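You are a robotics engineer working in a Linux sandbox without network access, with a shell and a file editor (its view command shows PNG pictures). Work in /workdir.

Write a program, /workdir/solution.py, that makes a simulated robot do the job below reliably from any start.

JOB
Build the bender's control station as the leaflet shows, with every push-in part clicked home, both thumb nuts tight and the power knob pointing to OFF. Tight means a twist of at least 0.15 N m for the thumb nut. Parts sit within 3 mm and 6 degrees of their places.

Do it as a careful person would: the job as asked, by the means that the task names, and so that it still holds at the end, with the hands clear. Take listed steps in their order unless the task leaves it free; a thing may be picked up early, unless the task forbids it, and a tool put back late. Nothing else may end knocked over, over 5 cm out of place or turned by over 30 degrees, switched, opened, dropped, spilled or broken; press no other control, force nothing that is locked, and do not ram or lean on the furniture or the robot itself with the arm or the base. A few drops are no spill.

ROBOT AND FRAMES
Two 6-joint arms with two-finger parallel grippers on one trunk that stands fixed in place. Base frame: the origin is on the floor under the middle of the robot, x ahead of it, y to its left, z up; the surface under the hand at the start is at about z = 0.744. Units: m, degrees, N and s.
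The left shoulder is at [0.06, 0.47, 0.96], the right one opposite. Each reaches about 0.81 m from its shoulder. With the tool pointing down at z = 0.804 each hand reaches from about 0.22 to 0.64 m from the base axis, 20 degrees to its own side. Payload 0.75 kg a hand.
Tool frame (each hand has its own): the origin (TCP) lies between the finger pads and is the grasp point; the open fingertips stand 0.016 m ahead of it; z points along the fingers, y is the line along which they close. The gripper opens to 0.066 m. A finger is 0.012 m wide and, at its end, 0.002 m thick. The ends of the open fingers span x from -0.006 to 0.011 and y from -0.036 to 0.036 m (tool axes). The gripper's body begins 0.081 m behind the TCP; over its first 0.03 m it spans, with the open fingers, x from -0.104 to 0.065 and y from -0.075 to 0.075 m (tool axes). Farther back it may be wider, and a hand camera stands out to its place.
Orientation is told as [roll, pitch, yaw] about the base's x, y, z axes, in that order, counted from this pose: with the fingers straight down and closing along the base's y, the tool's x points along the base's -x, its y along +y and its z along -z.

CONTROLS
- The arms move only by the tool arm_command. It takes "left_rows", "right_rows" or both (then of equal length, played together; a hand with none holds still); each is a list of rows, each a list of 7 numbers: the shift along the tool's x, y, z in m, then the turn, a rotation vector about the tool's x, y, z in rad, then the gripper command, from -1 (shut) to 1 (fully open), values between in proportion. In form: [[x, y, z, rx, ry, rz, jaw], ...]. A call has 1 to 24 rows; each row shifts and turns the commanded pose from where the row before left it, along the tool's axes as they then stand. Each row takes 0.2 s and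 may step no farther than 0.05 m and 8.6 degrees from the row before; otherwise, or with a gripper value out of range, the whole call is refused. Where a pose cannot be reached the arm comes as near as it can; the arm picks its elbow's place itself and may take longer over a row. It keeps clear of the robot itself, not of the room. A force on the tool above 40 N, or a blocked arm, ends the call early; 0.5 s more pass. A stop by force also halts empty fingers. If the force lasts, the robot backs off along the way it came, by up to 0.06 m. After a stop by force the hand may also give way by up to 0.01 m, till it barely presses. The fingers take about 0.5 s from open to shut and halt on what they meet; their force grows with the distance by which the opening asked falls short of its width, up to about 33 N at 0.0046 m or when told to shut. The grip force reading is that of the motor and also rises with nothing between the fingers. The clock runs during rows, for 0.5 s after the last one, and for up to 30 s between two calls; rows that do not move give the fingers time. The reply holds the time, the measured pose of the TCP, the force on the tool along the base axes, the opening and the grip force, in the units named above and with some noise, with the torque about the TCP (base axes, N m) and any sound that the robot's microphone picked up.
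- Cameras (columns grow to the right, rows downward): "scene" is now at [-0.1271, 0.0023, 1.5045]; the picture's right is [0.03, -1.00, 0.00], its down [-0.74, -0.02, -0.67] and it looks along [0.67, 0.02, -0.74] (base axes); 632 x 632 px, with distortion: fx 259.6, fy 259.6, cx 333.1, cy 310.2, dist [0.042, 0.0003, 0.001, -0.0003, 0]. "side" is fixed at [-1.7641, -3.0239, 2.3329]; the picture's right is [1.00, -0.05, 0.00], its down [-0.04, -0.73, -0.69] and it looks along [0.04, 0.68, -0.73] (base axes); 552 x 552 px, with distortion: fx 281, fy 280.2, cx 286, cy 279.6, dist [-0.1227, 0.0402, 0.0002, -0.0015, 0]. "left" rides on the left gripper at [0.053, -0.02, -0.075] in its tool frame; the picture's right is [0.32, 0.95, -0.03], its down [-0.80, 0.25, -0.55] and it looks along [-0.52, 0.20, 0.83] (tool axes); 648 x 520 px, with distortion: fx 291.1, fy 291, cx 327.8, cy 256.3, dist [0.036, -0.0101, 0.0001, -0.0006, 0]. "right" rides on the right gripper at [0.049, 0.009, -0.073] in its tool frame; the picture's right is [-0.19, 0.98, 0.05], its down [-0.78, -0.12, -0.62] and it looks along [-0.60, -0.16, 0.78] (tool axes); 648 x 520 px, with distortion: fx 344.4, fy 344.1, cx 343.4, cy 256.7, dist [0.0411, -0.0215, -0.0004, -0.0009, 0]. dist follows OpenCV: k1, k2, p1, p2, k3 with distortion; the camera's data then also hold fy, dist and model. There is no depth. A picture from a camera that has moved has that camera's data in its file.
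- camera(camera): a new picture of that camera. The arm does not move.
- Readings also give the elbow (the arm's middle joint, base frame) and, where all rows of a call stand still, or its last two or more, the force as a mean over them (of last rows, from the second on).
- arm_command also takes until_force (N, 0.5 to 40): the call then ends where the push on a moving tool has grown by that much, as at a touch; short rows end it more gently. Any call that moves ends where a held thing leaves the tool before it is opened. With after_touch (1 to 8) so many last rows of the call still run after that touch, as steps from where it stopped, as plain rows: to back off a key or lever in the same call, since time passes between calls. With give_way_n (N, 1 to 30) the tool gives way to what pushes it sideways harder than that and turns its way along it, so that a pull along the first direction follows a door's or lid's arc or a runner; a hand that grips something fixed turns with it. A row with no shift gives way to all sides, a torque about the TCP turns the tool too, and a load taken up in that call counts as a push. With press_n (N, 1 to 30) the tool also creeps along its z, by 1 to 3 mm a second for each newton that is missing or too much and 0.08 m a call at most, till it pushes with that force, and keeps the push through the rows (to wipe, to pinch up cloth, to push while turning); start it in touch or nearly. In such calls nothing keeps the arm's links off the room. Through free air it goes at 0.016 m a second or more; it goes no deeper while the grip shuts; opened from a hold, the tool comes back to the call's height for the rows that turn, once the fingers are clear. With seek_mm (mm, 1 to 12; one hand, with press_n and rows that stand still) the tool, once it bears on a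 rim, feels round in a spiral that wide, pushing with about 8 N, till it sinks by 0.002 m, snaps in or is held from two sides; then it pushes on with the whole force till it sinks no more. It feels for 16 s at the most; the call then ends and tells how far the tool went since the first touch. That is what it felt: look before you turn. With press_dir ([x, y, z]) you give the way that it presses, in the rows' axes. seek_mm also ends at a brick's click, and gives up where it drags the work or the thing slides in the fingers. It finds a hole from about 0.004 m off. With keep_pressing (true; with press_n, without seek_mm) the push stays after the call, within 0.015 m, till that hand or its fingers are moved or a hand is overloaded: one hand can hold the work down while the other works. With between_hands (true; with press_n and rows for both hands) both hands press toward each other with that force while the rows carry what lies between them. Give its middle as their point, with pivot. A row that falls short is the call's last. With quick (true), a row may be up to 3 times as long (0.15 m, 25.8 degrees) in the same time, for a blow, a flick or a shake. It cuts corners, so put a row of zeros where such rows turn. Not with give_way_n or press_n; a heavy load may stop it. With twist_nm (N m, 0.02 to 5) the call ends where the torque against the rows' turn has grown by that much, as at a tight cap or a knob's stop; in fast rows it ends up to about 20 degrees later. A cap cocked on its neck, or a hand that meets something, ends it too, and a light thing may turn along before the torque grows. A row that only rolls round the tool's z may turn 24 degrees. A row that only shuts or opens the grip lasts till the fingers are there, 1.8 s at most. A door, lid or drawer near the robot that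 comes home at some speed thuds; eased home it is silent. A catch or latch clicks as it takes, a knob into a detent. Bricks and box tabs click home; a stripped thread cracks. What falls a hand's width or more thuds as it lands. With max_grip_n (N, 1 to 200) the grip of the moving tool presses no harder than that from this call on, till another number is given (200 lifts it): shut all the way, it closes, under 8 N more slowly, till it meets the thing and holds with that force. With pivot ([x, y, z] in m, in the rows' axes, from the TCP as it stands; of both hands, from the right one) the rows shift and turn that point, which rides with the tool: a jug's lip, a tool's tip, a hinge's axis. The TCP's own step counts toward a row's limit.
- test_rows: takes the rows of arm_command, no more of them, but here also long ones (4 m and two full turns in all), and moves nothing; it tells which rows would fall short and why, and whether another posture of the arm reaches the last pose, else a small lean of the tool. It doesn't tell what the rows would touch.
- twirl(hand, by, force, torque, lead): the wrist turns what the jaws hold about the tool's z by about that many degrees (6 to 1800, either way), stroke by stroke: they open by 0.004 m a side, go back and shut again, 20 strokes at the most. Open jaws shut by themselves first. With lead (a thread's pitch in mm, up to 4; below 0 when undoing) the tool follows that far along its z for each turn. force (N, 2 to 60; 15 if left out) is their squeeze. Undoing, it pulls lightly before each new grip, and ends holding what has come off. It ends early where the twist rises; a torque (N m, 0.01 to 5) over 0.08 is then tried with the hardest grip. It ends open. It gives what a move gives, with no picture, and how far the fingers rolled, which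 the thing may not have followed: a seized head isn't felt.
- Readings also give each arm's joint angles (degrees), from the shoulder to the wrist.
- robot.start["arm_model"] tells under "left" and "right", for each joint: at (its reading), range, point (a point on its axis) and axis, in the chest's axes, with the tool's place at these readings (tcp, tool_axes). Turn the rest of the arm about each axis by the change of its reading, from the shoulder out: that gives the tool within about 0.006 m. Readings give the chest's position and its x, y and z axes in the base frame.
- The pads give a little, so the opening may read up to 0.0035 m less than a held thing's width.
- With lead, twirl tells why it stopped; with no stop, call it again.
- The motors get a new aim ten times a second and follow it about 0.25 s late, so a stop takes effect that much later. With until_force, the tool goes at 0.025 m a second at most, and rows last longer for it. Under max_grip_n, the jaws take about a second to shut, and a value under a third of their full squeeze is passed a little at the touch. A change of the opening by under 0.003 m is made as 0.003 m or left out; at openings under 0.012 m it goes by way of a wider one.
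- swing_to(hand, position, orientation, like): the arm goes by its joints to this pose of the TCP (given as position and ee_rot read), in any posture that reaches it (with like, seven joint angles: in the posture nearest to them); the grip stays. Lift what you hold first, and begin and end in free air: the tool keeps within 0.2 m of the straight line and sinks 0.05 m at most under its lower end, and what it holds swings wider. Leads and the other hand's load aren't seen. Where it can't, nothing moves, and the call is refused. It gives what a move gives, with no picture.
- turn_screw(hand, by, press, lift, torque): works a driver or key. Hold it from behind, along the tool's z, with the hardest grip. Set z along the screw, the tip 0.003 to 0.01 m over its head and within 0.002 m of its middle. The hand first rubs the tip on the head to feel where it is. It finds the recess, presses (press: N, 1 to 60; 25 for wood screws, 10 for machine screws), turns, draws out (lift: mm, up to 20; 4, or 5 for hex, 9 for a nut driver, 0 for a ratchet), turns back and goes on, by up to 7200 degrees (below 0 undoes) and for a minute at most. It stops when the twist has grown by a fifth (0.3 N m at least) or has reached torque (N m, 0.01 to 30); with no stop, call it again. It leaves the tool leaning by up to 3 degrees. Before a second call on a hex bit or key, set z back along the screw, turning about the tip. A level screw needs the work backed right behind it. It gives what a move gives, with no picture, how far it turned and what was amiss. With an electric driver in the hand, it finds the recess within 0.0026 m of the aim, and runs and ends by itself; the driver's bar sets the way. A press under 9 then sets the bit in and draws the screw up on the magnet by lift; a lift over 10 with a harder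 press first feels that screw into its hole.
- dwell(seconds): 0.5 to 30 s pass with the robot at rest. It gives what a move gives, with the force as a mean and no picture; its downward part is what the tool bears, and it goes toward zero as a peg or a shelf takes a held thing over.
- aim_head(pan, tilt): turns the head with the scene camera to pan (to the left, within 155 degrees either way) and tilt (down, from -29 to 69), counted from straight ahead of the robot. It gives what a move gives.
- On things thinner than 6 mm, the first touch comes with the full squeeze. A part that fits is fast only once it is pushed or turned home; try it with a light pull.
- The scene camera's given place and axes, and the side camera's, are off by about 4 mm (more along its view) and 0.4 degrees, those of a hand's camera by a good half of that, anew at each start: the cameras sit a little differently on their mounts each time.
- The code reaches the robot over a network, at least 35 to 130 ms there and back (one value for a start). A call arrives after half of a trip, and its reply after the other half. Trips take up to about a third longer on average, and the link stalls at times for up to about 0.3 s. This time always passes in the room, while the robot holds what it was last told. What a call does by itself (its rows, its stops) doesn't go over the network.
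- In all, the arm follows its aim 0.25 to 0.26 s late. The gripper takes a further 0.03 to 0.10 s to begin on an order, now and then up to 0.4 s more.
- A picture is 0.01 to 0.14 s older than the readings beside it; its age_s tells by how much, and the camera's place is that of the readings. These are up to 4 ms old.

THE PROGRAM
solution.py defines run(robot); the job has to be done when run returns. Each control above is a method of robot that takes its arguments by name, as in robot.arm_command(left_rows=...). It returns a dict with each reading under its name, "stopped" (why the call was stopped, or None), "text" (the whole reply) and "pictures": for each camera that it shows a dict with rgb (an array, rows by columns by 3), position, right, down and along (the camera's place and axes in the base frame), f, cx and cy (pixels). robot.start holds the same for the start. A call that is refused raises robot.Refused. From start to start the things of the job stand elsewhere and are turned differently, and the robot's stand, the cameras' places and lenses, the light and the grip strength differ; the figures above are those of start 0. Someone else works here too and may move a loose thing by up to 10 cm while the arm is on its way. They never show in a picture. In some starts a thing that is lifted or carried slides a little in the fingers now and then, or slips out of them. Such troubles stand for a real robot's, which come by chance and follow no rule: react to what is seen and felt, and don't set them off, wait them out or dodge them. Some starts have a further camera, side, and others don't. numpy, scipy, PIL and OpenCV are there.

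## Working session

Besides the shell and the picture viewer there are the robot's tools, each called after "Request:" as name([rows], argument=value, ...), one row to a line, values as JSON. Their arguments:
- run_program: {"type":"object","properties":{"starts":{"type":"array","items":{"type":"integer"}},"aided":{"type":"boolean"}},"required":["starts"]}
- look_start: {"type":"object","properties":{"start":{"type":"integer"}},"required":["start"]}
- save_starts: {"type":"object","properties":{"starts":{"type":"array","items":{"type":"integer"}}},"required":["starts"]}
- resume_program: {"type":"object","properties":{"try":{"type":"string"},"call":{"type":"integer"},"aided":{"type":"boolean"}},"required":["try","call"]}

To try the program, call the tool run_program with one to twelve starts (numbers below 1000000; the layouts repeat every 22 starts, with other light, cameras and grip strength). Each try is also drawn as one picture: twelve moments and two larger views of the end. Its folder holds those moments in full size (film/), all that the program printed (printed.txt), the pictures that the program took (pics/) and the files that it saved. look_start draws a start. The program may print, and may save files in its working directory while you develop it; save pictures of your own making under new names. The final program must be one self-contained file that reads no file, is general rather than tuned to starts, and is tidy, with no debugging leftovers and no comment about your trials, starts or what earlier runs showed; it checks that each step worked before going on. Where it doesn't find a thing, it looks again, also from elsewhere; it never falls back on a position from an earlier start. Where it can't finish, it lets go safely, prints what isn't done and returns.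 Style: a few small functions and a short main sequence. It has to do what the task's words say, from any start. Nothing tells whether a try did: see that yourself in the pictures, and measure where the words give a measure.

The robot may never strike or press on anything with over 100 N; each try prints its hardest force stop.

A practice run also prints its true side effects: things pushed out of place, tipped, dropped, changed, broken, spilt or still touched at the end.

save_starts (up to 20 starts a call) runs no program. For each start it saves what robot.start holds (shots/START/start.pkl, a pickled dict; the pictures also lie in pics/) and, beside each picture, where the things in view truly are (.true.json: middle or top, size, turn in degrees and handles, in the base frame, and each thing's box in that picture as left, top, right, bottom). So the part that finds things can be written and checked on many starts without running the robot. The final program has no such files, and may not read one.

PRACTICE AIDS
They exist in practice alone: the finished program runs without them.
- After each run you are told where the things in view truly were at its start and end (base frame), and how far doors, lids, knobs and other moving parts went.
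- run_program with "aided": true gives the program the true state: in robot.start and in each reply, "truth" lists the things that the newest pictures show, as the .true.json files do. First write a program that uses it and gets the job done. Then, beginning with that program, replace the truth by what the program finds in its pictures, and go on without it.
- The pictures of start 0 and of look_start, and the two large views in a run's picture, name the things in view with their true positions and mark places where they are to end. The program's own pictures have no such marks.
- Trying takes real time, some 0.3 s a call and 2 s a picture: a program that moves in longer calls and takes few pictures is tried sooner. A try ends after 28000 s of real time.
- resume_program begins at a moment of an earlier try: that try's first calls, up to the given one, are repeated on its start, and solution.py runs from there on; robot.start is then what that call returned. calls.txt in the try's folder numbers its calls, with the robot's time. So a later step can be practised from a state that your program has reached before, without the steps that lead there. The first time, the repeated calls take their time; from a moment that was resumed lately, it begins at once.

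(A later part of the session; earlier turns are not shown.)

View /workdir/v/m0.png

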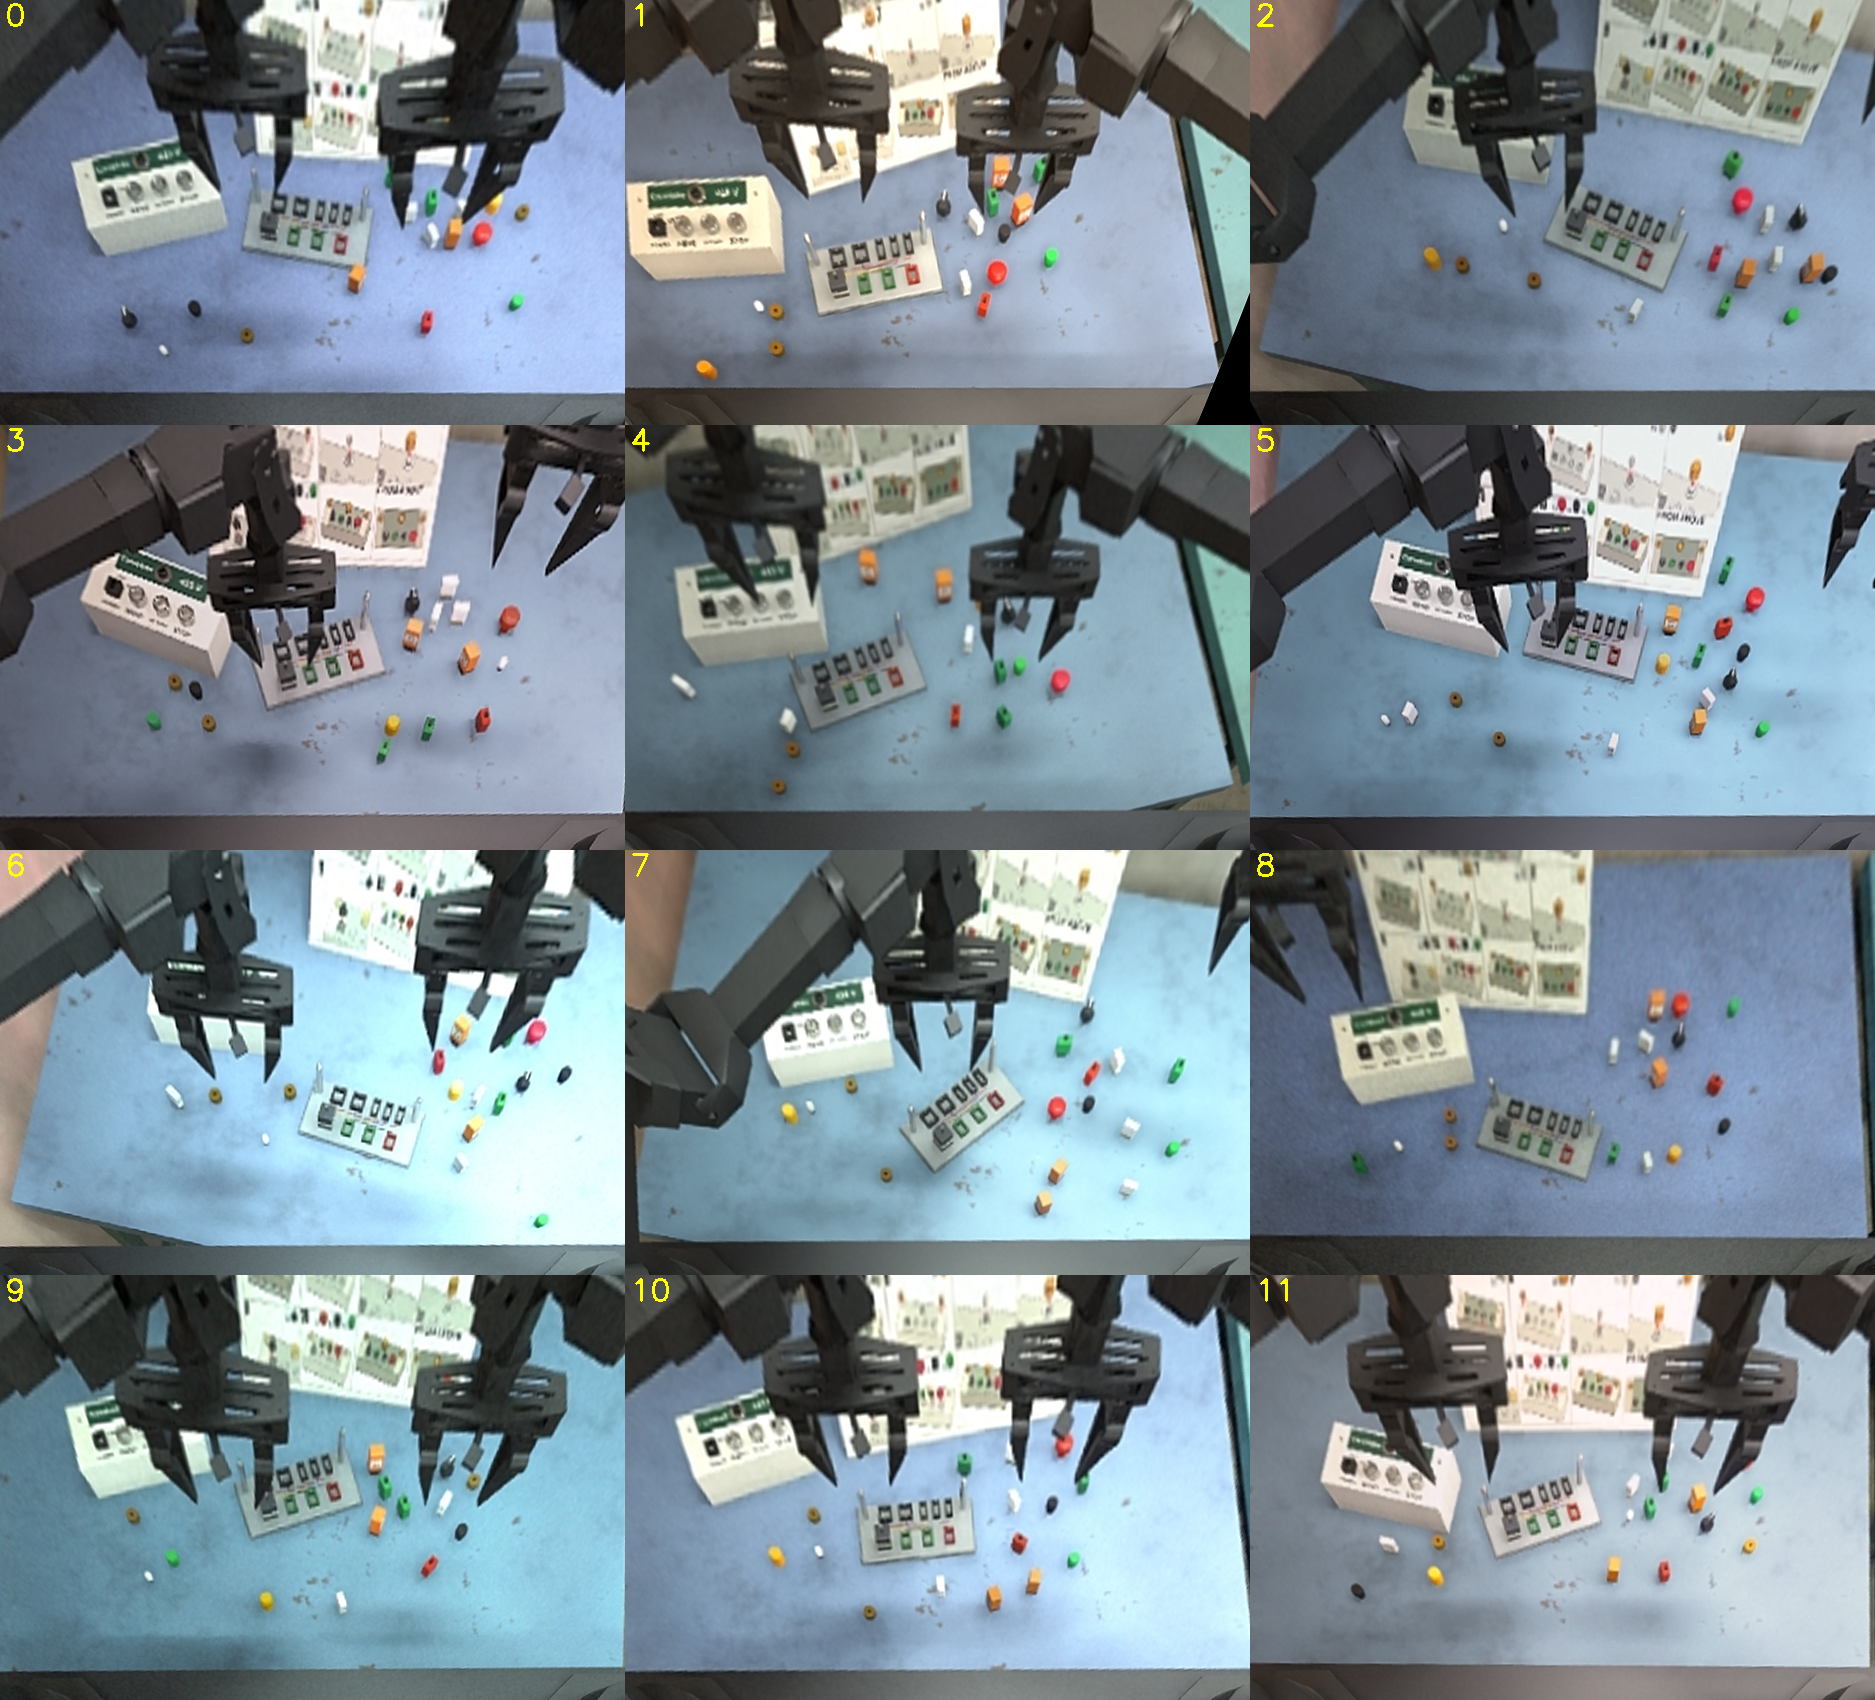

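```bash
cd /workdir; mkdir -p dev; cat > dev/lib0.py <<'E'
import numpy as np, pickle, time
from scipy.spatial.transform import Rotation as Rot
R0=np.diag([-1.,1,-1])
def rot(rpy): return Rot.from_euler('xyz',rpy,degrees=True).as_matrix()@R0
def rpy(R): return Rot.from_matrix(R@R0).as_euler('xyz',degrees=True)
np.set_printoptions(precision=4,suppress=True,linewidth=200)
LOG=[]
class Arm:
    def __init__(s,robot,name):
        s.r=robot; s.n=name; s.read(robot.start); s.cp=s.p.copy(); s.cR=s.R.copy(); s.jaw=1
    def read(s,r):
        s.last=r; s.p=np.array(r[s.n+'_position']); s.R=rot(r[s.n+'_ee_rot']); s.F=np.array(r[s.n+'_wrist_force']); s.w=r[s.n+'_width']
    def rows(s,p,R,step=0.04,ang=8):
        d=p-s.cp; rv=Rot.from_matrix(s.cR.T@R).as_rotvec()
        n=int(max(1,np.ceil(np.linalg.norm(d)/step),np.ceil(np.degrees(np.linalg.norm(rv))/ang)))
        out=[];Rc=s.cR
        for i in range(n):
            out.append([*map(float,Rc.T@d/n),*map(float,rv/n),s.jaw]); Rc=Rc@Rot.from_rotvec(rv/n).as_matrix()
        return out
    def cmd(s,rows,**k):
        r=s.r.arm_command(**{s.n+'_rows':rows},**k); s.read(r); LOG.append(('cmd',s.n,rows,k,r)); return r
    def go(s,p,R=None,step=0.04,still=0,**k):
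        p=np.array(p,float); R=s.cR if R is None else R
        rows=s.rows(p,R,step)+[[0,0,0,0,0,0,s.jaw]]*still
        for i in range(0,len(rows),24):
            r=s.cmd(rows[i:i+24],**k)
            if r['stopped']: print('STOP',r['stopped']); break
        s.cp=p;s.cR=R
        print(s.n,'t',r['time'],'cmd',p,rpy(R).round(1),'err',((s.p-p)*1e3).round(1),np.degrees(Rot.from_matrix(s.R@R.T).as_rotvec()).round(1),'F',s.F,'q',r[s.n+'_joint angles'])
        return r
    def pic(s,tag=''):
        r=s.r.camera(camera=s.n); LOG.append(('pic',s.n,tag,None,r)); return r
def dump(): pickle.dump(LOG,open('log.pkl','wb'))
E
cat dev/lib0.py > solution.py; cat >> solution.py <<'E'
def run(robot):
    import os,sys
    print(os.getcwd(), [m for m in dir(robot) if not m.startswith('_')])
    L=Arm(robot,'left');R=Arm(robot,'right')
    r=L.go(L.cp); print(r['text'],r.keys(),list(r['pictures']))
    L.go(L.cp)
    L.go([0.3,0.6,1.05],rot([0,0,0]))
    R.go([0.3,-0.6,1.05],rot([0,0,0]))
    r=robot.camera(camera='scene'); LOG.append(('pic','scene','',None,r)); print(r['text'],r.keys())
    R.go([0.5,-0.05,1.0],rot([0,0,0])); R.pic()
    R.go([0.62,-0.05,0.97],rot([0,-15,0])); R.pic()
    R.go([0.66,0.05,0.96],rot([0,-25,0])); R.pic()
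    R.go([0.66,-0.12,0.96],rot([0,-25,0])); R.pic()
    R.go([0.63,-0.12,0.88],rot([0,-25,0])); R.pic()
    R.go([0.63,0.05,0.88],rot([0,-25,0])); R.pic()
    R.go([0.5,0.02,0.9],rot([0,20,0])); R.pic()
    R.go([0.5,0.02,0.85],rot([0,20,-10])); R.pic()
    R.go([0.5,-0.22,0.85],rot([0,20,-10])); R.pic()
    R.go([0.48,-0.24,0.83],rot([0,0,0])); R.pic()
    R.go([0.3,-0.5,1.0],rot([0,0,0]))
    L.go([0.53,0.3,0.93],rot([0,20,10])); L.pic()
    L.go([0.53,0.3,0.87],rot([0,20,10])); L.pic()
    L.go([0.45,0.3,0.87],rot([0,0,10])); L.pic()
    L.go([0.3,0.3,0.84],rot([0,0,0])); L.pic()
    dump()
E
```

```text
(no output)
```

Request:
run_program(starts=[0], aided=true)

```text
start 0: the program ran to its end; ended at 33 s after 34 calls; force stops 0; side effects: none; picture: runs/004_start0/film.png
truly, at the start (base frame, m): control station base middle [0.535, 0.02, 0.782], turned -100.0 degrees; control station cover middle [0.572, 0.31, 0.781], turned -77.0 degrees; plug-in relay middle [0.423, -0.074, 0.766], turned 150.0 degrees; plug-in relay middle [0.51, -0.259, 0.766], turned 177.0 degrees; fuse carrier middle [0.555, -0.175, 0.761], turned -172.0 degrees; fuse carrier middle [0.51, -0.219, 0.761], turned -66.0 degrees; fuse carrier middle [0.557, -0.279, 0.761], turned -58.0 degrees; green contact block middle [0.575, -0.219, 0.764], turned 93.0 degrees; green contact block middle [0.626, -0.146, 0.764], turned -6.0 degrees; red contact block middle [0.343, -0.209, 0.764], turned -94.0 degrees; green button cap middle [0.388, -0.387, 0.756], turned -99.0 degrees; black button cap middle [0.373, 0.239, 0.756], turned -118.0 degrees; stop button cap middle [0.515, -0.318, 0.761], turned -78.0 degrees; power knob middle [0.352, 0.365, 0.76],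 turned -80.0 degrees; pilot bulb middle [0.292, 0.3, 0.755], turned -44.0 degrees; lamp lens middle [0.583, -0.344, 0.757], turned -76.0 degrees
truly, at the end (base frame, m): control station base middle [0.535, 0.02, 0.782], turned -100.0 degrees; control station cover middle [0.572, 0.31, 0.781], turned -77.0 degrees; plug-in relay middle [0.423, -0.074, 0.766], turned 150.0 degrees; plug-in relay middle [0.51, -0.259, 0.766], turned 177.0 degrees; fuse carrier middle [0.555, -0.175, 0.761], turned -172.0 degrees; fuse carrier middle [0.51, -0.219, 0.761], turned -66.0 degrees; fuse carrier middle [0.557, -0.279, 0.761], turned -58.0 degrees; green contact block middle [0.575, -0.219, 0.764], turned 93.0 degrees; green contact block middle [0.626, -0.146, 0.764], turned -6.0 degrees; red contact block middle [0.343, -0.209, 0.764], turned -94.0 degrees; green button cap middle [0.388, -0.387, 0.756], turned -99.0 degrees; black button cap middle [0.373, 0.239, 0.756], turned -118.0 degrees; stop button cap middle [0.515, -0.318, 0.761], turned -78.0 degrees; power knob middle [0.352, 0.365, 0.76], turned -80.0 degrees; pilot bulb middle [0.292, 0.3, 0.755], turned -44.0 degrees; lamp lens middle [0.583, -0.344, 0.757], turned -76.0 degrees
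 -0.6   1.05] [0. 0. 0.] err [-3.8  2.8 -2.7] [1.5 0.5 0.1] F [-3.6  1.6 -1.9] q [-29.1, -16.3, 0.0, 109.7, 1.1, 87.8, -29.3]
taken dict_keys(['stopped', 'text', 'taken', 'truth', 'pictures'])
right t 11.4 cmd [ 0.5  -0.05  1.  ] [0. 0. 0.] err [-21.8 -57.8   7.6] [0.6 0.2 0.2] F [-4.3 -3.  -1.3] q [40.7, 52.0, 0.0, 16.6, 0.6, 111.2, 40.7]
right t 12.2 cmd [ 0.62 -0.05  0.97] [  0. -15.   0.] err [-138.3  -57.    34.8] [ 0.5 14.6  0.2] F [-1.4 -1.9 -0.8] q [40.7, 53.8, 0.0, 13.6, 0.2, 112.0, 40.6]
right t 13.1 cmd [0.66 0.05 0.96] [  0. -25.   0.] err [-177.1 -156.8   44.5] [ 0.6 24.3  0.1] F [-0.7 -1.1  0.3] q [40.7, 54.3, 0.0, 12.6, 0.0, 112.2, 40.6]
right t 14.9 cmd [ 0.66 -0.12  0.96] [  0. -25.   0.] err [-178.1 -153.9   30.1] [-0.1 25.6 -0. ] F [6.3 2.7 1.3] q [24.8, 22.2, 0.0, 72.7, 0.2, 85.8, 24.7]
right t 16.2 cmd [ 0.63 -0.12  0.88] [  0. -25.   0.] err [-206.2 -157.8   51.7] [-0.  25.5  0.1] F [6.1 2.8 0.9] q [27.7, 14.3, 0.0, 96.2, 0.3, 70.0, 27.5]
right t 17.9 cmd [0.63 0.05 0.88] [  0. -25.   0.] err [-207.8 -161.    62.6] [ 0.6 24.2  0.2] F [-5.  -5.5 -1.3] q [44.8, 32.0, 0.0, 65.8, -0.1, 81.3, 44.6]
right t 19.9 cmd [0.5  0.02 0.9 ] [ 0. 20.  0.] err [-185.  -157.9  116.2] [ 0.8 22.8  0.3] F [0.  0.4 1.3] q [40.2, 32.7, 0.0, 60.7, 30.3, 118.0, 46.6]
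right t 21.0 cmd [0.5  0.02 0.85] [ -0.  20. -10.] err [-203.4 -158.7  109.8] [-0.7 24.8 -0.1] F [ 6.3  4.9 -0.7] q [40.5, 31.4, 0.0, 74.8, 30.9, 106.5, 51.6]
right t 22.8 cmd [ 0.5  -0.22  0.85] [ -0.  20. -10.] err [-211.1 -155.8  112.4] [ 1.  24.6  0.1] F [ 4.4  2.  -1.2] q [12.2, 10.1, 0.0, 107.7, 13.1, 104.8, 21.1]
right t 24.1 cmd [ 0.48 -0.24  0.83] [0. 0. 0.] err [-215.5 -158.8  124.9] [ 1.  25.  -0.4] F [4.4 0.9 0. ] q [13.1, -6.3, 0.0, 121.8, 6.5, 88.8, 11.9]
right t 26.6 cmd [ 0.3 -0.5  1. ] [0. 0. 0.] err [-136.4 -159.5  175.7] [ 1.7 23.5  0.6] F [-1.8  2.1 -3.8] q [-46.7, -14.5, 0.0, 86.4, -19.3, 124.4, -56.0]
left t 29.2 cmd [0.53 0.3  0.93] [ 0. 20. 10.] err [-2.6  1.8  2.7] [-0.5  0.   0.1] F [-8.8  3.4 -1.8] q [16.1, 45.9, 0.0, 45.1, 9.5, 106.8, 27.4]
left t 30.3 cmd [0.53 0.3  0.87] [ 0. 20. 10.] err [ 0.9 -2.2  7.6] [-0.9 -0.6  0.3] F [ 2.5 -1.1  1.1] q [16.3, 48.1, 0.0, 51.6, 9.5, 97.6, 26.3]
left t 31.6 cmd [0.45 0.3  0.87] [ 0.  0. 10.] err [ 1.7 -0.9 -8.6] [-0.1  1.7 -0. ] F [ 5.9 -1.5 -0.4] q [23.2, 23.4, 0.0, 96.8, 0.9, 61.4, 32.7]
left t 33.1 cmd [0.3  0.3  0.84] [0. 0. 0.] err [ 2.3  0.2 -2.7] [0.2 0.6 0.1] F [ 3.9 -2.7 -2.1] q [34.9, 5.8, 0.0, 130.1, 0.3, 44.7, 34.8]
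```

```bash
cd /workdir; ls runs/004_start0 runs/004_start0/pics; cat runs/004_start0/printed.txt; cat runs/004_start0/calls.txt | cut -c1-200
```

```text
runs/004_start0:
calls.txt
film
film.png
log.pkl
pics
printed.txt
solution.py

runs/004_start0/pics:
000_left.json
000_left.png
000_right.json
000_right.png
000_scene.json
000_scene.png
000_side.json
000_side.png
006_scene.json
006_scene.png
008_right.json
008_right.png
010_right.json
010_right.png
013_right.json
013_right.png
015_right.json
015_right.png
017_right.json
017_right.png
019_right.json
019_right.png
022_right.json
022_right.png
024_right.json
024_right.png
026_right.json
026_right.png
028_right.json
028_right.png
032_left.json
032_left.png
034_left.json
034_left.png
037_left.json
037_left.png
039_left.json
039_left.png
/workdir/runs/004_start0 ['Refused', 'start']
left t 0.8 cmd [0.3443 0.0857 1.0406] [0.7 0.5 0. ] err [0.3 0.2 0. ] [ 0.1 -0.1 -0. ] F [0.9 0.2 0.4] q [53.5, 25.6, 0.0, 57.7, -0.1, 97.7, 53.5]
time: 0.8
left_position: [0.3446, 0.0859, 1.0406]
left_ee_rot: [0.8, 0.4, 0.0]
left_wrist_force: [0.9, 0.2, 0.4]
left_mean force: [0.23, -0.03, 0.21]
left_torque: [0.01, 0.05, 0.01]
left_width: 0.0659
left_gripper_force: 0.1
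left_joint angles: [53.5, 25.6, 0.0, 57.7, -0.1, 97.7, 53.5]
left_elbow: [0.169, 0.3229, 1.205]
right_position: [0.2599, -0.1296, 1.0916]
right_ee_rot: [-0.7, 0.4, 0.1]
right_wrist_force: [-0.2, 0.5, 0.5]
right_mean force: [-0.09, 0.11, -0.18]
right_torque: [-0.03, -0.03, 0.04]
right_width: 0.0659
right_gripper_force: 0.2
right_joint angles: [59.6, 8.0, 0.0, 73.8, 0.0, 99.0, 59.5]
right_elbow: [0.1111, -0.3831, 1.2489]
left joints allow a turn about the tool's z of: [220.0, -120.0]
chest position: [-0.0, 0.0001, 0.9601]
chest axes: [[1.0, 0.0, 0.0], [0.0, 1.0, 0.0], [0.0, 0.0, 1.0]]
head pan, tilt: [1.7, 47.6] dict_keys(['stopped', 'text', 'time', 'left_position', 'left_ee_rot', 'left_wrist_force', 'left_mean force', 'left_torque', 'left_width', 'left_gripper_force', 'left_joint angles', 'left_elbow', 'right_position', 'right_ee_rot', 'right_wrist_force', 'right_mean force', 'right_torque', 'right_width', 'right_gripper_force', 'right_joint angles', 'right_elbow', "left joints allow a turn about the tool's z of", 'chest position', 'chest axes', 'head pan, tilt', 'truth', 'pictures']) []
left t 1.6 cmd [0.3443 0.0857 1.0406] [0.7 0.5 0. ] err [0.3 0.2 0. ] [ 0.1 -0.1 -0. ] F [ 0.3 -0.5 -0.1] q [53.5, 25.6, 0.0, 57.7, -0.1, 97.7, 53.5]
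left t 4.8 cmd [0.3  0.6  1.05] [0. 0. 0.] err [-5.1 -2.8 -3.7] [-1.1  0.1 -0.1] F [-3.4 -1.9 -2.6] q [-29.1, -16.9, 0.0, 110.4, 0.9, 87.1, -29.3]
right t 7.8 cmd [ 0.3  -0.6   1.05] [0. 0. 0.] err [-3.8  2.8 -2.7] [1.5 0.5 0.1] F [-3.6  1.6 -1.9] q [-29.1, -16.3, 0.0, 109.7, 1.1, 87.8, -29.3]
taken dict_keys(['stopped', 'text', 'taken', 'truth', 'pictures'])
right t 11.4 cmd [ 0.5  -0.05  1.  ] [0. 0. 0.] err [-21.8 -57.8   7.6] [0.6 0.2 0.2] F [-4.3 -3.  -1.3] q [40.7, 52.0, 0.0, 16.6, 0.6, 111.2, 40.7]
right t 12.2 cmd [ 0.62 -0.05  0.97] [  0. -15.   0.] err [-138.3  -57.    34.8] [ 0.5 14.6  0.2] F [-1.4 -1.9 -0.8] q [40.7, 53.8, 0.0, 13.6, 0.2, 112.0, 40.6]
right t 13.1 cmd [0.66 0.05 0.96] [  0. -25.   0.] err [-177.1 -156.8   44.5] [ 0.6 24.3  0.1] F [-0.7 -1.1  0.3] q [40.7, 54.3, 0.0, 12.6, 0.0, 112.2, 40.6]
right t 14.9 cmd [ 0.66 -0.12  0.96] [  0. -25.   0.] err [-178.1 -153.9   30.1] [-0.1 25.6 -0. ] F [6.3 2.7 1.3] q [24.8, 22.2, 0.0, 72.7, 0.2, 85.8, 24.7]
right t 16.2 cmd [ 0.63 -0.12  0.88] [  0. -25.   0.] err [-206.2 -157.8   51.7] [-0.  25.5  0.1] F [6.1 2.8 0.9] q [27.7, 14.3, 0.0, 96.2, 0.3, 70.0, 27.5]
right t 17.9 cmd [0.63 0.05 0.88] [  0. -25.   0.] err [-207.8 -161.    62.6] [ 0.6 24.2  0.2] F [-5.  -5.5 -1.3] q [44.8, 32.0, 0.0, 65.8, -0.1, 81.3, 44.6]
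right t 19.9 cmd [0.5  0.02 0.9 ] [ 0. 20.  0.] err [-185.  -157.9  116.2] [ 0.8 22.8  0.3] F [0.  0.4 1.3] q [40.2, 32.7, 0.0, 60.7, 30.3, 118.0, 46.6]
right t 21.0 cmd [0.5  0.02 0.85] [ -0.  20. -10.] err [-203.4 -158.7  109.8] [-0.7 24.8 -0.1] F [ 6.3  4.9 -0.7] q [40.5, 31.4, 0.0, 74.8, 30.9, 106.5, 51.6]
right t 22.8 cmd [ 0.5  -0.22  0.85] [ -0.  20. -10.] err [-211.1 -155.8  112.4] [ 1.  24.6  0.1] F [ 4.4  2.  -1.2] q [12.2, 10.1, 0.0, 107.7, 13.1, 104.8, 21.1]
right t 24.1 cmd [ 0.48 -0.24  0.83] [0. 0. 0.] err [-215.5 -158.8  124.9] [ 1.  25.  -0.4] F [4.4 0.9 0. ] q [13.1, -6.3, 0.0, 121.8, 6.5, 88.8, 11.9]
right t 26.6 cmd [ 0.3 -0.5  1. ] [0. 0. 0.] err [-136.4 -159.5  175.7] [ 1.7 23.5  0.6] F [-1.8  2.1 -3.8] q [-46.7, -14.5, 0.0, 86.4, -19.3, 124.4, -56.0]
left t 29.2 cmd [0.53 0.3  0.93] [ 0. 20. 10.] err [-2.6  1.8  2.7] [-0.5  0.   0.1] F [-8.8  3.4 -1.8] q [16.1, 45.9, 0.0, 45.1, 9.5, 106.8, 27.4]
left t 30.3 cmd [0.53 0.3  0.87] [ 0. 20. 10.] err [ 0.9 -2.2  7.6] [-0.9 -0.6  0.3] F [ 2.5 -1.1  1.1] q [16.3, 48.1, 0.0, 51.6, 9.5, 97.6, 26.3]
left t 31.6 cmd [0.45 0.3  0.87] [ 0.  0. 10.] err [ 1.7 -0.9 -8.6] [-0.1  1.7 -0. ] F [ 5.9 -1.5 -0.4] q [23.2, 23.4, 0.0, 96.8, 0.9, 61.4, 32.7]
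left t 33.1 cmd [0.3  0.3  0.84] [0. 0. 0.] err [ 2.3  0.2 -2.7] [0.2 0.6 0.1] F [ 3.9 -2.7 -2.1] q [34.9, 5.8, 0.0, 130.1, 0.3, 44.7, 34.8]
1 0.8 s arm_command
2 1.6 s arm_command
3 4.8 s arm_command
4 7.8 s arm_command
5 7.9 s camera
6 11.4 s arm_command
7 11.4 s camera
8 12.2 s arm_command
9 12.3 s camera
10 13.1 s arm_command
11 13.2 s camera
12 14.9 s arm_command
13 15.0 s camera
14 16.2 s arm_command
15 16.3 s camera
16 17.9 s arm_command
17 18.0 s camera
18 19.9 s arm_command
19 19.9 s camera
20 21.0 s arm_command
21 21.0 s camera
22 22.8 s arm_command
23 22.9 s camera
24 24.1 s arm_command
25 24.2 s camera
26 26.6 s arm_command
27 29.2 s arm_command
28 29.3 s camera
29 30.3 s arm_command
30 30.4 s camera
31 31.6 s arm_command
32 31.7 s camera
33 33.1 s arm_command
34 33.3 s camera
```

View /workdir/runs/004_start0/film.png

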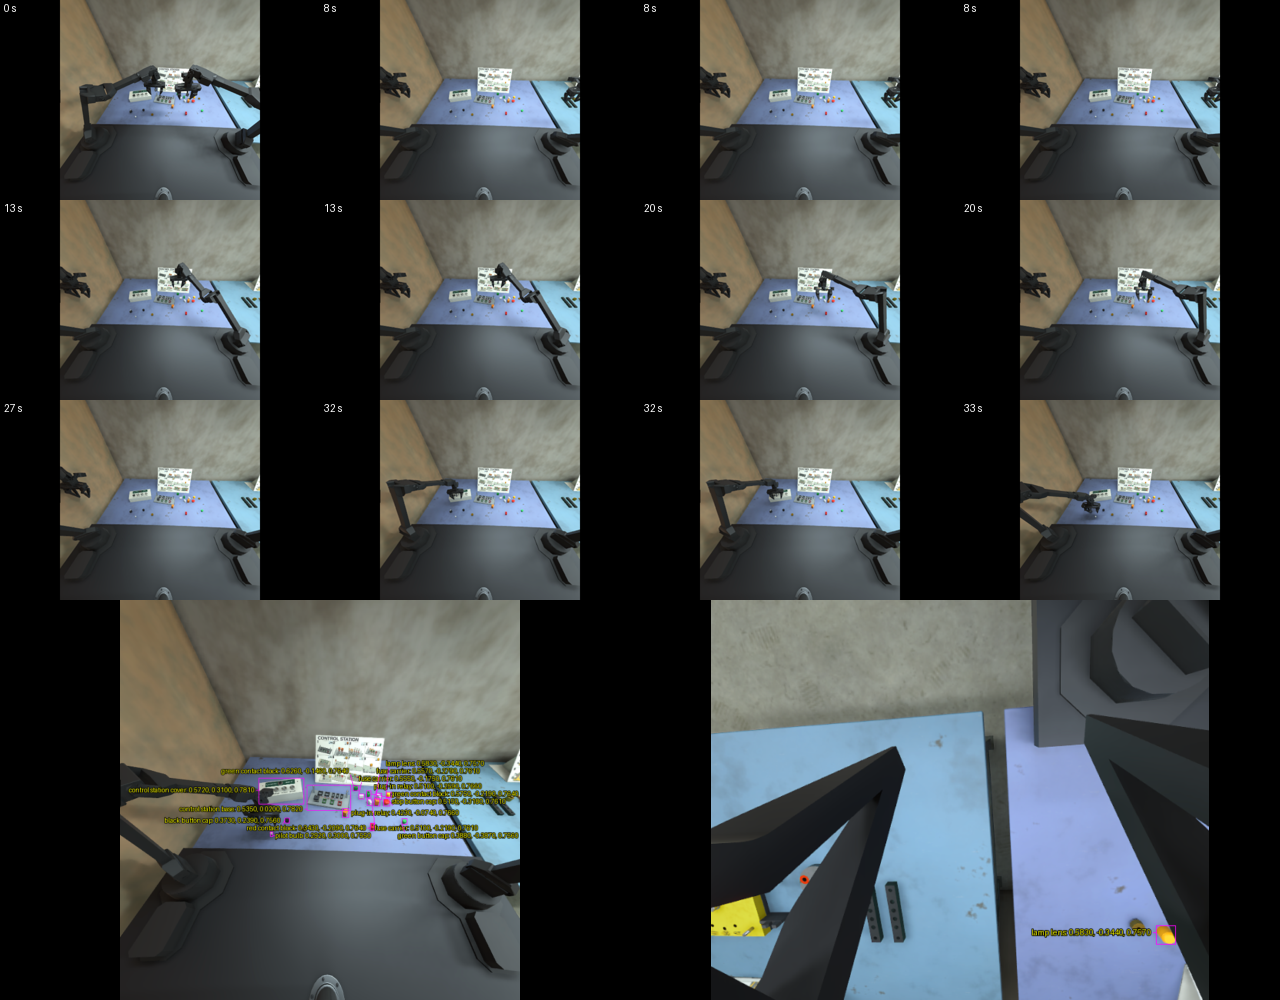

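```bash
cd /workdir; cat > dev/mont.py <<'E'
import sys,cv2,numpy as np,os
def mont(ims,cols,out,scale=1):
    ims=[cv2.resize(i,None,fx=scale,fy=scale,interpolation=cv2.INTER_AREA if scale<1 else cv2.INTER_CUBIC) for i in ims]
    h=max(i.shape[0] for i in ims); w=max(i.shape[1] for i in ims)
    rows=(len(ims)+cols-1)//cols; M=np.zeros((h*rows,w*cols,3),np.uint8)
    for k,i in enumerate(ims): M[k//cols*h:k//cols*h+i.shape[0],k%cols*w:k%cols*w+i.shape[1]]=i
    cv2.imwrite(out,M)
if __name__=='__main__':
    out,cols,scale=sys.argv[1],int(sys.argv[2]),float(sys.argv[3]); ims=[]
    for f in sys.argv[4:]:
        i=cv2.imread(f); cv2.putText(i,os.path.basename(f)[:-4],(5,20),0,0.6,(0,255,255),2); ims.append(i)
    mont(ims,cols,out,scale)
E
python3 dev/mont.py v/a.png 3 1 runs/004_start0/pics/0{08,13,19}_right.png runs/004_start0/pics/0{34,37,39}_left.png
```

```text
(no output)
```

View /workdir/v/a.png

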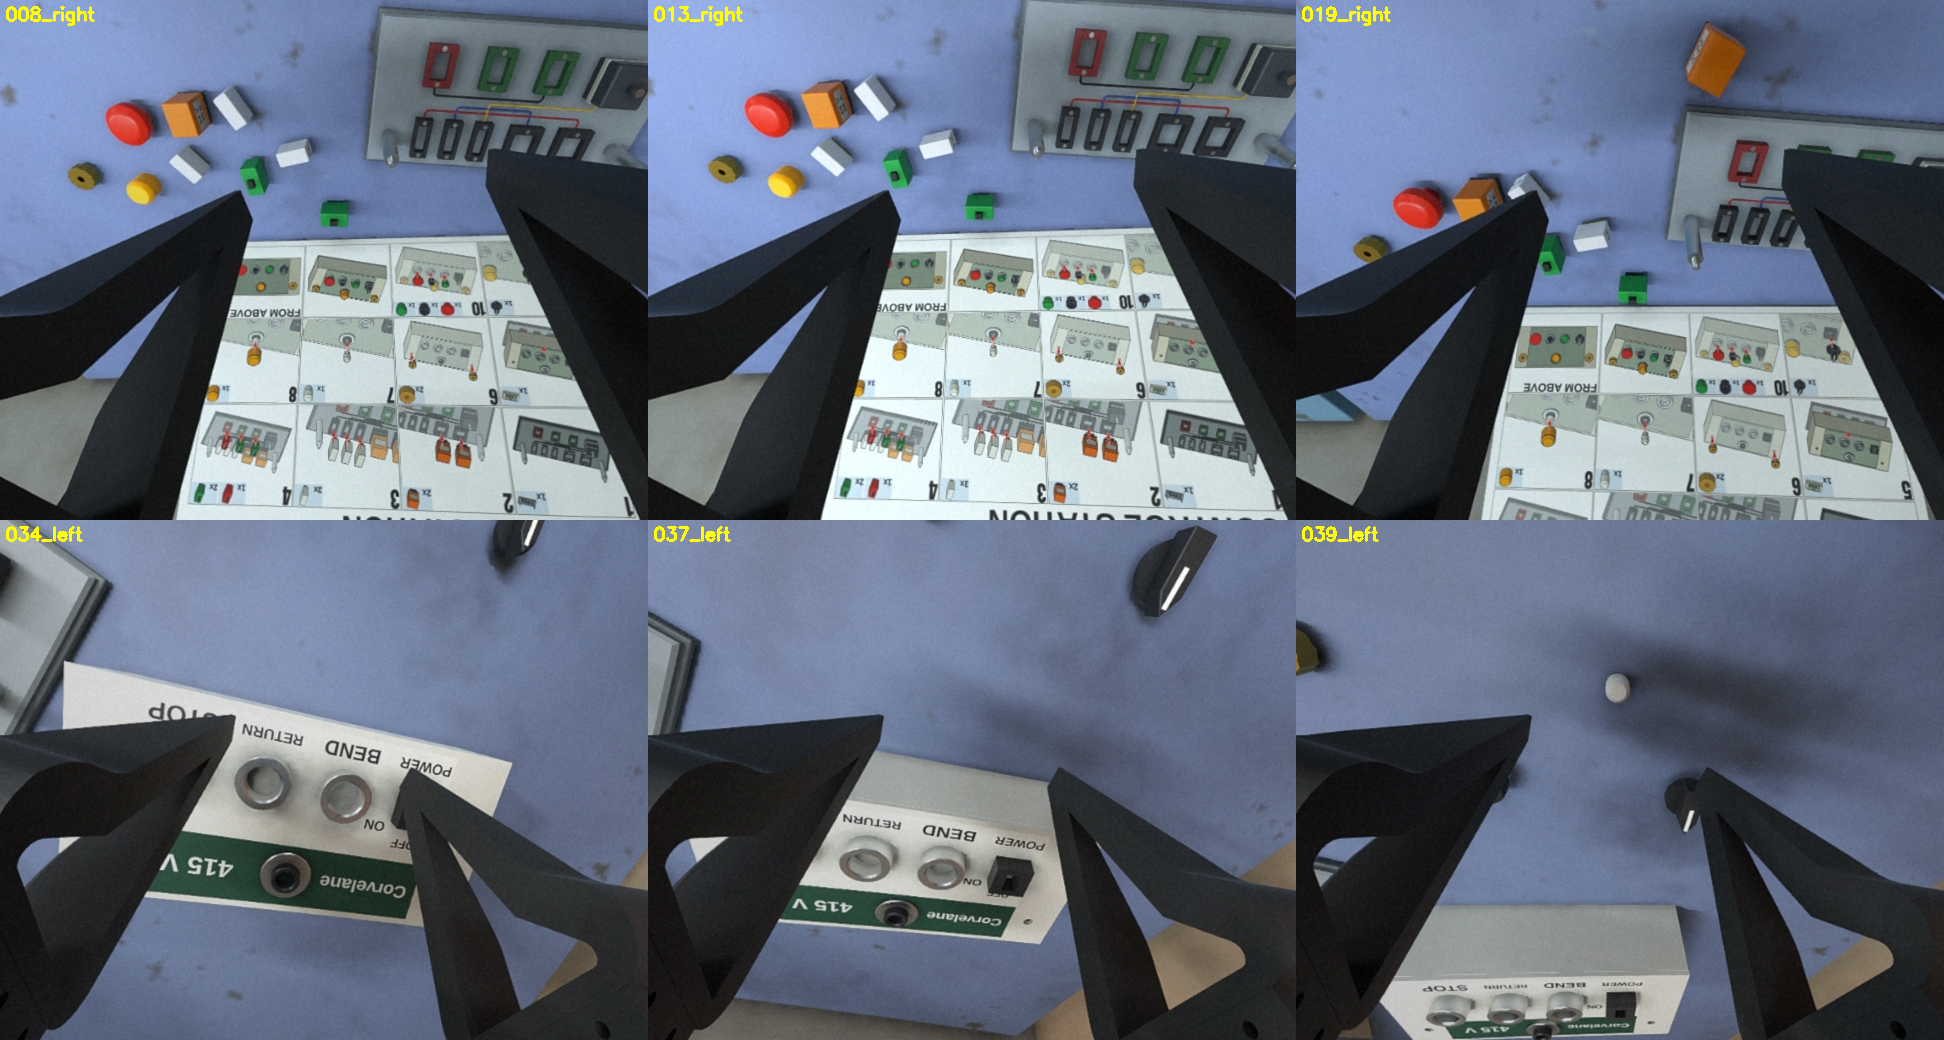

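```bash
cd /workdir; cat > dev/kin.py <<'E'
import numpy as np, pickle, time
from scipy.spatial.transform import Rotation as Rot
R0=np.diag([-1.,1,-1])
def rot(rpy): return Rot.from_euler('xyz',rpy,degrees=True).as_matrix()@R0
def rpy(R): return Rot.from_matrix(R@R0).as_euler('xyz',degrees=True)
def rv(R): return Rot.from_matrix(R).as_rotvec()
def ex(v): return Rot.from_rotvec(v).as_matrix()
np.set_printoptions(precision=4,suppress=True,linewidth=200)
SH={'left':np.array([0.06,0.47,0.9601]),'right':np.array([0.06,-0.47,0.9601])}
SG={'left':-1,'right':1}
UP=np.hypot(.3,.06); BEND=np.arctan2(.06,.3); FORE=.3; HAND=.1997
def Rx(a): c,s=np.cos(a),np.sin(a); return np.array([[1,0,0],[0,c,-s],[0,s,c]])
def Ry(a): c,s=np.cos(a),np.sin(a); return np.array([[c,0,s],[0,1,0],[-s,0,c]])
def Rz(a): c,s=np.cos(a),np.sin(a); return np.array([[c,-s,0],[s,c,0],[0,0,1]])
def fk(n,qd):
    q=np.radians(qd); g=SG[n]
    R=Rz(g*q[0])@Ry(q[1]); p=SH[n]+R@[.06,0,.3]
    R=R@Ry(q[2]-np.pi/2); p=p+R@[FORE,0,0]
    R=R@Rx(g*q[3])@Ry(q[4])@Rx(g*q[5])@Ry(np.pi/2)
    return p+R[:,2]*HAND,R
def ik(n,p,R):
    g=SG[n]; w=p-R[:,2]*HAND-SH[n]; a=np.arctan2(w[1],w[0]); r=np.hypot(w[0],w[1]); d=np.linalg.norm(w)
    if d>UP+FORE-1e-4: return None
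    q1=np.arctan2(r,w[2])-np.arccos((UP**2+d*d-FORE**2)/(2*UP*d))-BEND
    q2=np.arccos((d*d-UP**2-FORE**2)/(2*UP*FORE))+BEND
    M=(Rz(a)@Ry(q1+q2-np.pi/2)).T@R@Ry(-np.pi/2)
    return np.degrees([g*a,q1,q2,g*np.arctan2(M[1,0],-M[2,0]),np.arccos(M[0,0]),g*np.arctan2(M[0,1],M[0,2])])
def joints(r,n): return np.delete(r[n+'_joint angles'],2)
def feas(n,p,R,m=0):
    q=ik(n,np.array(p,float),R)
    return q is not None and q[1]<68-m and q[2]>25 and abs(q[3])<170 and q[4]<124 and abs(q[5])<172
E
cat > /tmp/t.py <<'E'
import sys; sys.path.insert(0,'dev')
from kin import *
L=pickle.load(open('runs/004_start0/log.pkl','rb'))
for k,n,_,_,r in L:
    if k!='cmd': continue
    q=joints(r,n); p,R=fk(n,q); pm=np.array(r[n+'_position']); Rm=rot(r[n+'_ee_rot'])
    print(n,((p-pm)*1e3).round(1),np.degrees(rv(R@Rm.T)).round(2), None if ik(n,pm,Rm) is None else (ik(n,pm,Rm)-q).round(2), r['stopped'],[l for l in r['text'].split('\n') if ':' not in l or 'short' in l or 'note' in l])
print(L[-1][-1]['truth'])
E
python3 /tmp/t.py
```

```text
left [ 0.1 -0.1 -0.5] [0.06 0.11 0.02] [ 0.03 -0.13  0.1  -0.06 -0.09  0.01] None []
left [ 0.1 -0.1 -0.5] [0.06 0.11 0.02] [ 0.03 -0.13  0.1  -0.06 -0.09  0.01] None []
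left [0.4 0.2 0.3] [ 0.02 -0.02 -0.05] [-0.02 -0.06  0.12  0.01 -0.03  0.03] None []
right [ 0.4 -0.1  0.2] [0.05 0.01 0.05] [ 0.   -0.1   0.12 -0.03 -0.05  0.06] None []
right [ 0.   0.1 -0.3] [-0.05  0.01  0.02] [-0.02 -0.23  0.39  0.03 -0.2   0.01] None ['right hand out of reach, approached as far as the arm can: row 14 (row 14: the arm is stretched; short by 0.025 m and 0.0 degrees)']
right [-0.2  0.4 -0.3] [0.03 0.06 0.07] [-0.02 -0.46  0.85 -0.07 -0.42  0.03] None ['right hand out of reach, approached as far as the arm can: row 1 (row 1: the arm is stretched; short by 0.026 m and 3.0 degrees)']
right [-0.1  0.5 -0. ] [-0.01  0.02  0.1 ] [-0.04 -1.26  2.52 -0.   -1.28  0.05] None ['right hand out of reach, approached as far as the arm can: row 1 (row 1: the arm is stretched; short by 0.035 m and 3.0 degrees)']
right [ 0.3 -0.3 -0.2] [-0.01  0.12  0.08] [ 0.06 -0.11  0.14 -0.04 -0.14  0.15] None []
right [ 0.1 -0.  -0.5] [ 0.02  0.07 -0.  ] [ 0.04 -0.07  0.01 -0.05  0.    0.05] None []
right [ 0.1  0.3 -0.3] [-0.04  0.09  0.11] [-0.   -0.14  0.18 -0.04 -0.14  0.11] None []
right [ 0.3  0.1 -0.3] [-0.    0.04 -0.01] [ 0.02 -0.09  0.09 -0.02 -0.03 -0.01] None []
right [ 0.1  0.2 -0.5] [-0.09  0.09  0.06] [-0.02 -0.18  0.15  0.01 -0.11 -0.03] None []
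right [0.6 0.2 0.1] [ 0.02 -0.02  0.  ] [-0.   -0.08  0.13 -0.01 -0.03 -0.  ] None []
right [ 0.6 -0.3 -0. ] [-0.04  0.08  0.09] [ 0.04 -0.17  0.15  0.07 -0.08  0.1 ] None []
right [ 0.2 -0.1  0.2] [ 0.09  0.11 -0.01] [-0.03 -0.13  0.13  0.04 -0.15  0.02] None []
left [0.5 0.3 0.3] [ 0.03  0.02 -0.02] [ 0.03 -0.17  0.38  0.03 -0.24  0.01] None []
left [-0.   0.5 -0.3] [ 0.07  0.11 -0.01] [ 0.03 -0.1   0.1   0.04 -0.13  0.02] None []
left [ 0.5 -0.2 -0.3] [-0.    0.07 -0.06] [ 0.01 -0.16  0.2  -0.03 -0.1   0.08] None []
left [ 0.6 -0.6  0.1] [-0.03  0.01  0.02] [ 0.   -0.11  0.17 -0.04 -0.06  0.02] None []
[{'name': 'control station base', 'centre': [0.535, 0.02, 0.782], 'size': [0.246, 0.123, 0.075], 'yaw': -100.0, 'tilt': 0, 'foot_top_z': [0.744, 0.82]}, {'name': 'control station cover', 'centre': [0.572, 0.31, 0.781], 'size': [0.246, 0.123, 0.073], 'yaw': -77.0, 'tilt': 0, 'foot_top_z': [0.744, 0.817]}, {'name': 'plug-in relay', 'centre': [0.423, -0.074, 0.766], 'size': [0.028, 0.023, 0.044], 'yaw': 150.0, 'tilt': 0, 'foot_top_z': [0.744, 0.788]}, {'name': 'plug-in relay', 'centre': [0.51, -0.259, 0.766], 'size': [0.028, 0.023, 0.044], 'yaw': 177.0, 'tilt': 0, 'foot_top_z': [0.744, 0.788]}, {'name': 'fuse carrier', 'centre': [0.555, -0.175, 0.761], 'size': [0.013, 0.029, 0.033], 'yaw': -172.0, 'tilt': 0, 'foot_top_z': [0.744, 0.777]}, {'name': 'fuse carrier', 'centre': [0.51, -0.219, 0.761], 'size': [0.013, 0.029, 0.033], 'yaw': -66.0, 'tilt': 0, 'foot_top_z': [0.744, 0.777]}, {'name': 'fuse carrier', 'centre': [0.557, -0.279, 0.761], 'size': [0.013, 0.029, 0.033], 'yaw': -58.0, 'tilt': 0, 'foot_top_z': [0.744, 0.777]}, {'name': 'green contact block', 'centre': [0.575, -0.219, 0.764], 'size': [0.016, 0.029, 0.039], 'yaw': 93.0, 'tilt': 0, 'foot_top_z': [0.744, 0.783]},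 {'name': 'green contact block', 'centre': [0.626, -0.146, 0.764], 'size': [0.016, 0.029, 0.039], 'yaw': -6.0, 'tilt': 0, 'foot_top_z': [0.744, 0.783]}, {'name': 'red contact block', 'centre': [0.343, -0.209, 0.764], 'size': [0.016, 0.029, 0.039], 'yaw': -94.0, 'tilt': 0, 'foot_top_z': [0.744, 0.783]}, {'name': 'green button cap', 'centre': [0.388, -0.387, 0.756], 'size': [0.024, 0.024, 0.023], 'yaw': -99.0, 'tilt': 0, 'foot_top_z': [0.744, 0.767]}, {'name': 'black button cap', 'centre': [0.373, 0.239, 0.756], 'size': [0.024, 0.024, 0.023], 'yaw': -118.0, 'tilt': 0, 'foot_top_z': [0.744, 0.767]}, {'name': 'stop button cap', 'centre': [0.515, -0.318, 0.761], 'size': [0.036, 0.036, 0.033], 'yaw': -78.0, 'tilt': 0, 'foot_top_z': [0.744, 0.777]}, {'name': 'power knob', 'centre': [0.352, 0.365, 0.76], 'size': [0.029, 0.036, 0.031], 'yaw': -80.0, 'tilt': 0, 'foot_top_z': [0.744, 0.775]}, {'name': 'pilot bulb', 'centre': [0.292, 0.3, 0.755], 'size': [0.013, 0.013, 0.021], 'yaw': -44.0, 'tilt': 0, 'foot_top_z': [0.744, 0.766]}, {'name': 'lamp lens', 'centre': [0.583, -0.344, 0.757], 'size': [0.027, 0.027, 0.025], 'yaw': -76.0, 'tilt': 0, 'foot_top_z': [0.744, 0.769]}]
```

```bash
cd /workdir; sed -i 's/FORE=.3; HAND=.1997/FORE=.2996; HAND=.1995/' dev/kin.py; cat > dev/lib0.py <<'E'
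LOG=[]
def tool(az,tilt,spin=0): return Rz(np.radians(az))@Ry(-np.radians(tilt))@R0@Rz(np.radians(spin))
class Arm:
    def __init__(s,robot,name):
        s.r=robot; s.n=name; s.read(robot.start); s.cp=s.p.copy(); s.cR=s.R.copy(); s.jaw=1
    def az(s,p): d=np.array(p)-SH[s.n]; return np.degrees(np.arctan2(d[1],d[0]))
    def read(s,r):
        s.last=r; s.p=np.array(r[s.n+'_position']); s.R=rot(r[s.n+'_ee_rot']); s.F=np.array(r[s.n+'_wrist_force']); s.w=r[s.n+'_width']
    def rows(s,p,R,step=0.04,ang=8):
        d=p-s.cp; v=rv(s.cR.T@R)
        n=int(max(1,np.ceil(np.linalg.norm(d)/step),np.ceil(np.degrees(np.linalg.norm(v))/ang)))
        out=[];Rc=s.cR
        for i in range(n):
            out.append([*map(float,Rc.T@d/n),*map(float,v/n),s.jaw]); Rc=Rc@ex(v/n)
            if not feas(s.n,s.cp+d*(i+1)/n,Rc): return None
        return out
    def cmd(s,rows,**k):
        r=s.r.arm_command(**{s.n+'_rows':rows},**k); s.read(r); LOG.append(('cmd',s.n,rows,k,r))
        for l in r['text'].split('\n'):
            if not l.startswith(('time','left_','right_','chest','head','left joints','right joints')): print('   >>',l)
        return r
    def go(s,p,R=None,step=0.04,still=0,**k):
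        p=np.array(p,float); R=s.cR if R is None else R
        rows=s.rows(p,R,step)
        if rows is None: print('INFEASIBLE',s.n,p,ik(s.n,p,R)); return None
        rows+=[[0,0,0,0,0,0,s.jaw]]*still
        for i in range(0,len(rows),24):
            r=s.cmd(rows[i:i+24],**k)
            if r['stopped']: print('STOP',r['stopped']); break
        s.cp=p;s.cR=R
        s.show()
        return r
    def show(s):
        r=s.last;p=s.cp;R=s.cR
        print(s.n,'t',r['time'],'cmd',p,'err',((s.p-p)*1e3).round(1),np.degrees(rv(s.R@R.T)).round(1),'F',s.F,'w',s.w,'q',joints(r,s.n),'dq',(joints(r,s.n)-ik(s.n,p,R)).round(2))
    def lean(s,p,tilt,spin=0,az=None,**k): return s.go(p,tool(s.az(p) if az is None else az,tilt,spin),**k)
    def pic(s,tag=''):
        r=s.r.camera(camera=s.n); LOG.append(('pic',s.n,tag,s.last,r)); return r
    def grip(s,j,**k):
        s.jaw=j; s.cmd([[0,0,0,0,0,0,j]],**k); s.show()
def dump(): pickle.dump(LOG,open('log.pkl','wb'))
E
cat dev/kin.py dev/lib0.py > solution.py; cat >> solution.py <<'E'
def run(robot):
    L=Arm(robot,'left');R=Arm(robot,'right')
    L.lean([0.35,0.5,1.0],0)
    def V(a,p,t,sp=0,az=None):
        if a.lean(p,t,sp,az,still=1): a.pic()
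    V(R,[0.45,-0.2,0.9],0)
    V(R,[0.5,-0.26,0.81],0)
    V(R,[0.55,-0.24,0.81],0)
    V(R,[0.56,-0.33,0.81],0)
    V(R,[0.56,-0.40,0.80],0)
    V(R,[0.54,-0.42,0.775],30)
    V(R,[0.56,-0.38,0.81],45)
    V(R,[0.50,-0.32,0.82],45)
    V(R,[0.55,-0.25,0.83],45)
    V(R,[0.60,-0.18,0.83],45)
    V(R,[0.65,-0.13,0.86],60,0,10)
    V(R,[0.68,-0.13,0.94],65,0,10)
    V(R,[0.66,-0.03,0.94],65,0,25)
    V(R,[0.64,-0.03,0.88],60,0,25)
    V(R,[0.53,0.0,0.87],35)
    V(R,[0.50,-0.02,0.84],20)
    V(R,[0.42,-0.07,0.82],0)
    V(R,[0.36,-0.19,0.80],0)
    V(R,[0.36,-0.17,0.80],0,90)
    R.grip(-1); R.pic(); R.grip(0); R.pic(); R.grip(1)
    R.lean([0.35,-0.5,1.0],0)
    V(L,[0.37,0.37,0.79],0)
    V(L,[0.35,0.365,0.79],30)
    V(L,[0.30,0.29,0.79],0)
    V(L,[0.29,0.30,0.77],25)
    V(L,[0.36,0.25,0.79],35)
    V(L,[0.36,0.25,0.87],0)
    V(L,[0.57,0.37,0.85],0)
    V(L,[0.59,0.30,0.85],0)
    V(L,[0.57,0.31,0.85],35)
    V(L,[0.66,0.12,0.88],60,0,-15)
    V(L,[0.69,0.12,0.95],65,0,-15)
    V(L,[0.53,0.05,0.87],25)
    V(L,[0.50,0.06,0.83],10)
    V(L,[0.44,-0.04,0.82],35)
    V(L,[0.35,0.5,1.0],0)
    dump()
E
```

```text
(no output)
```

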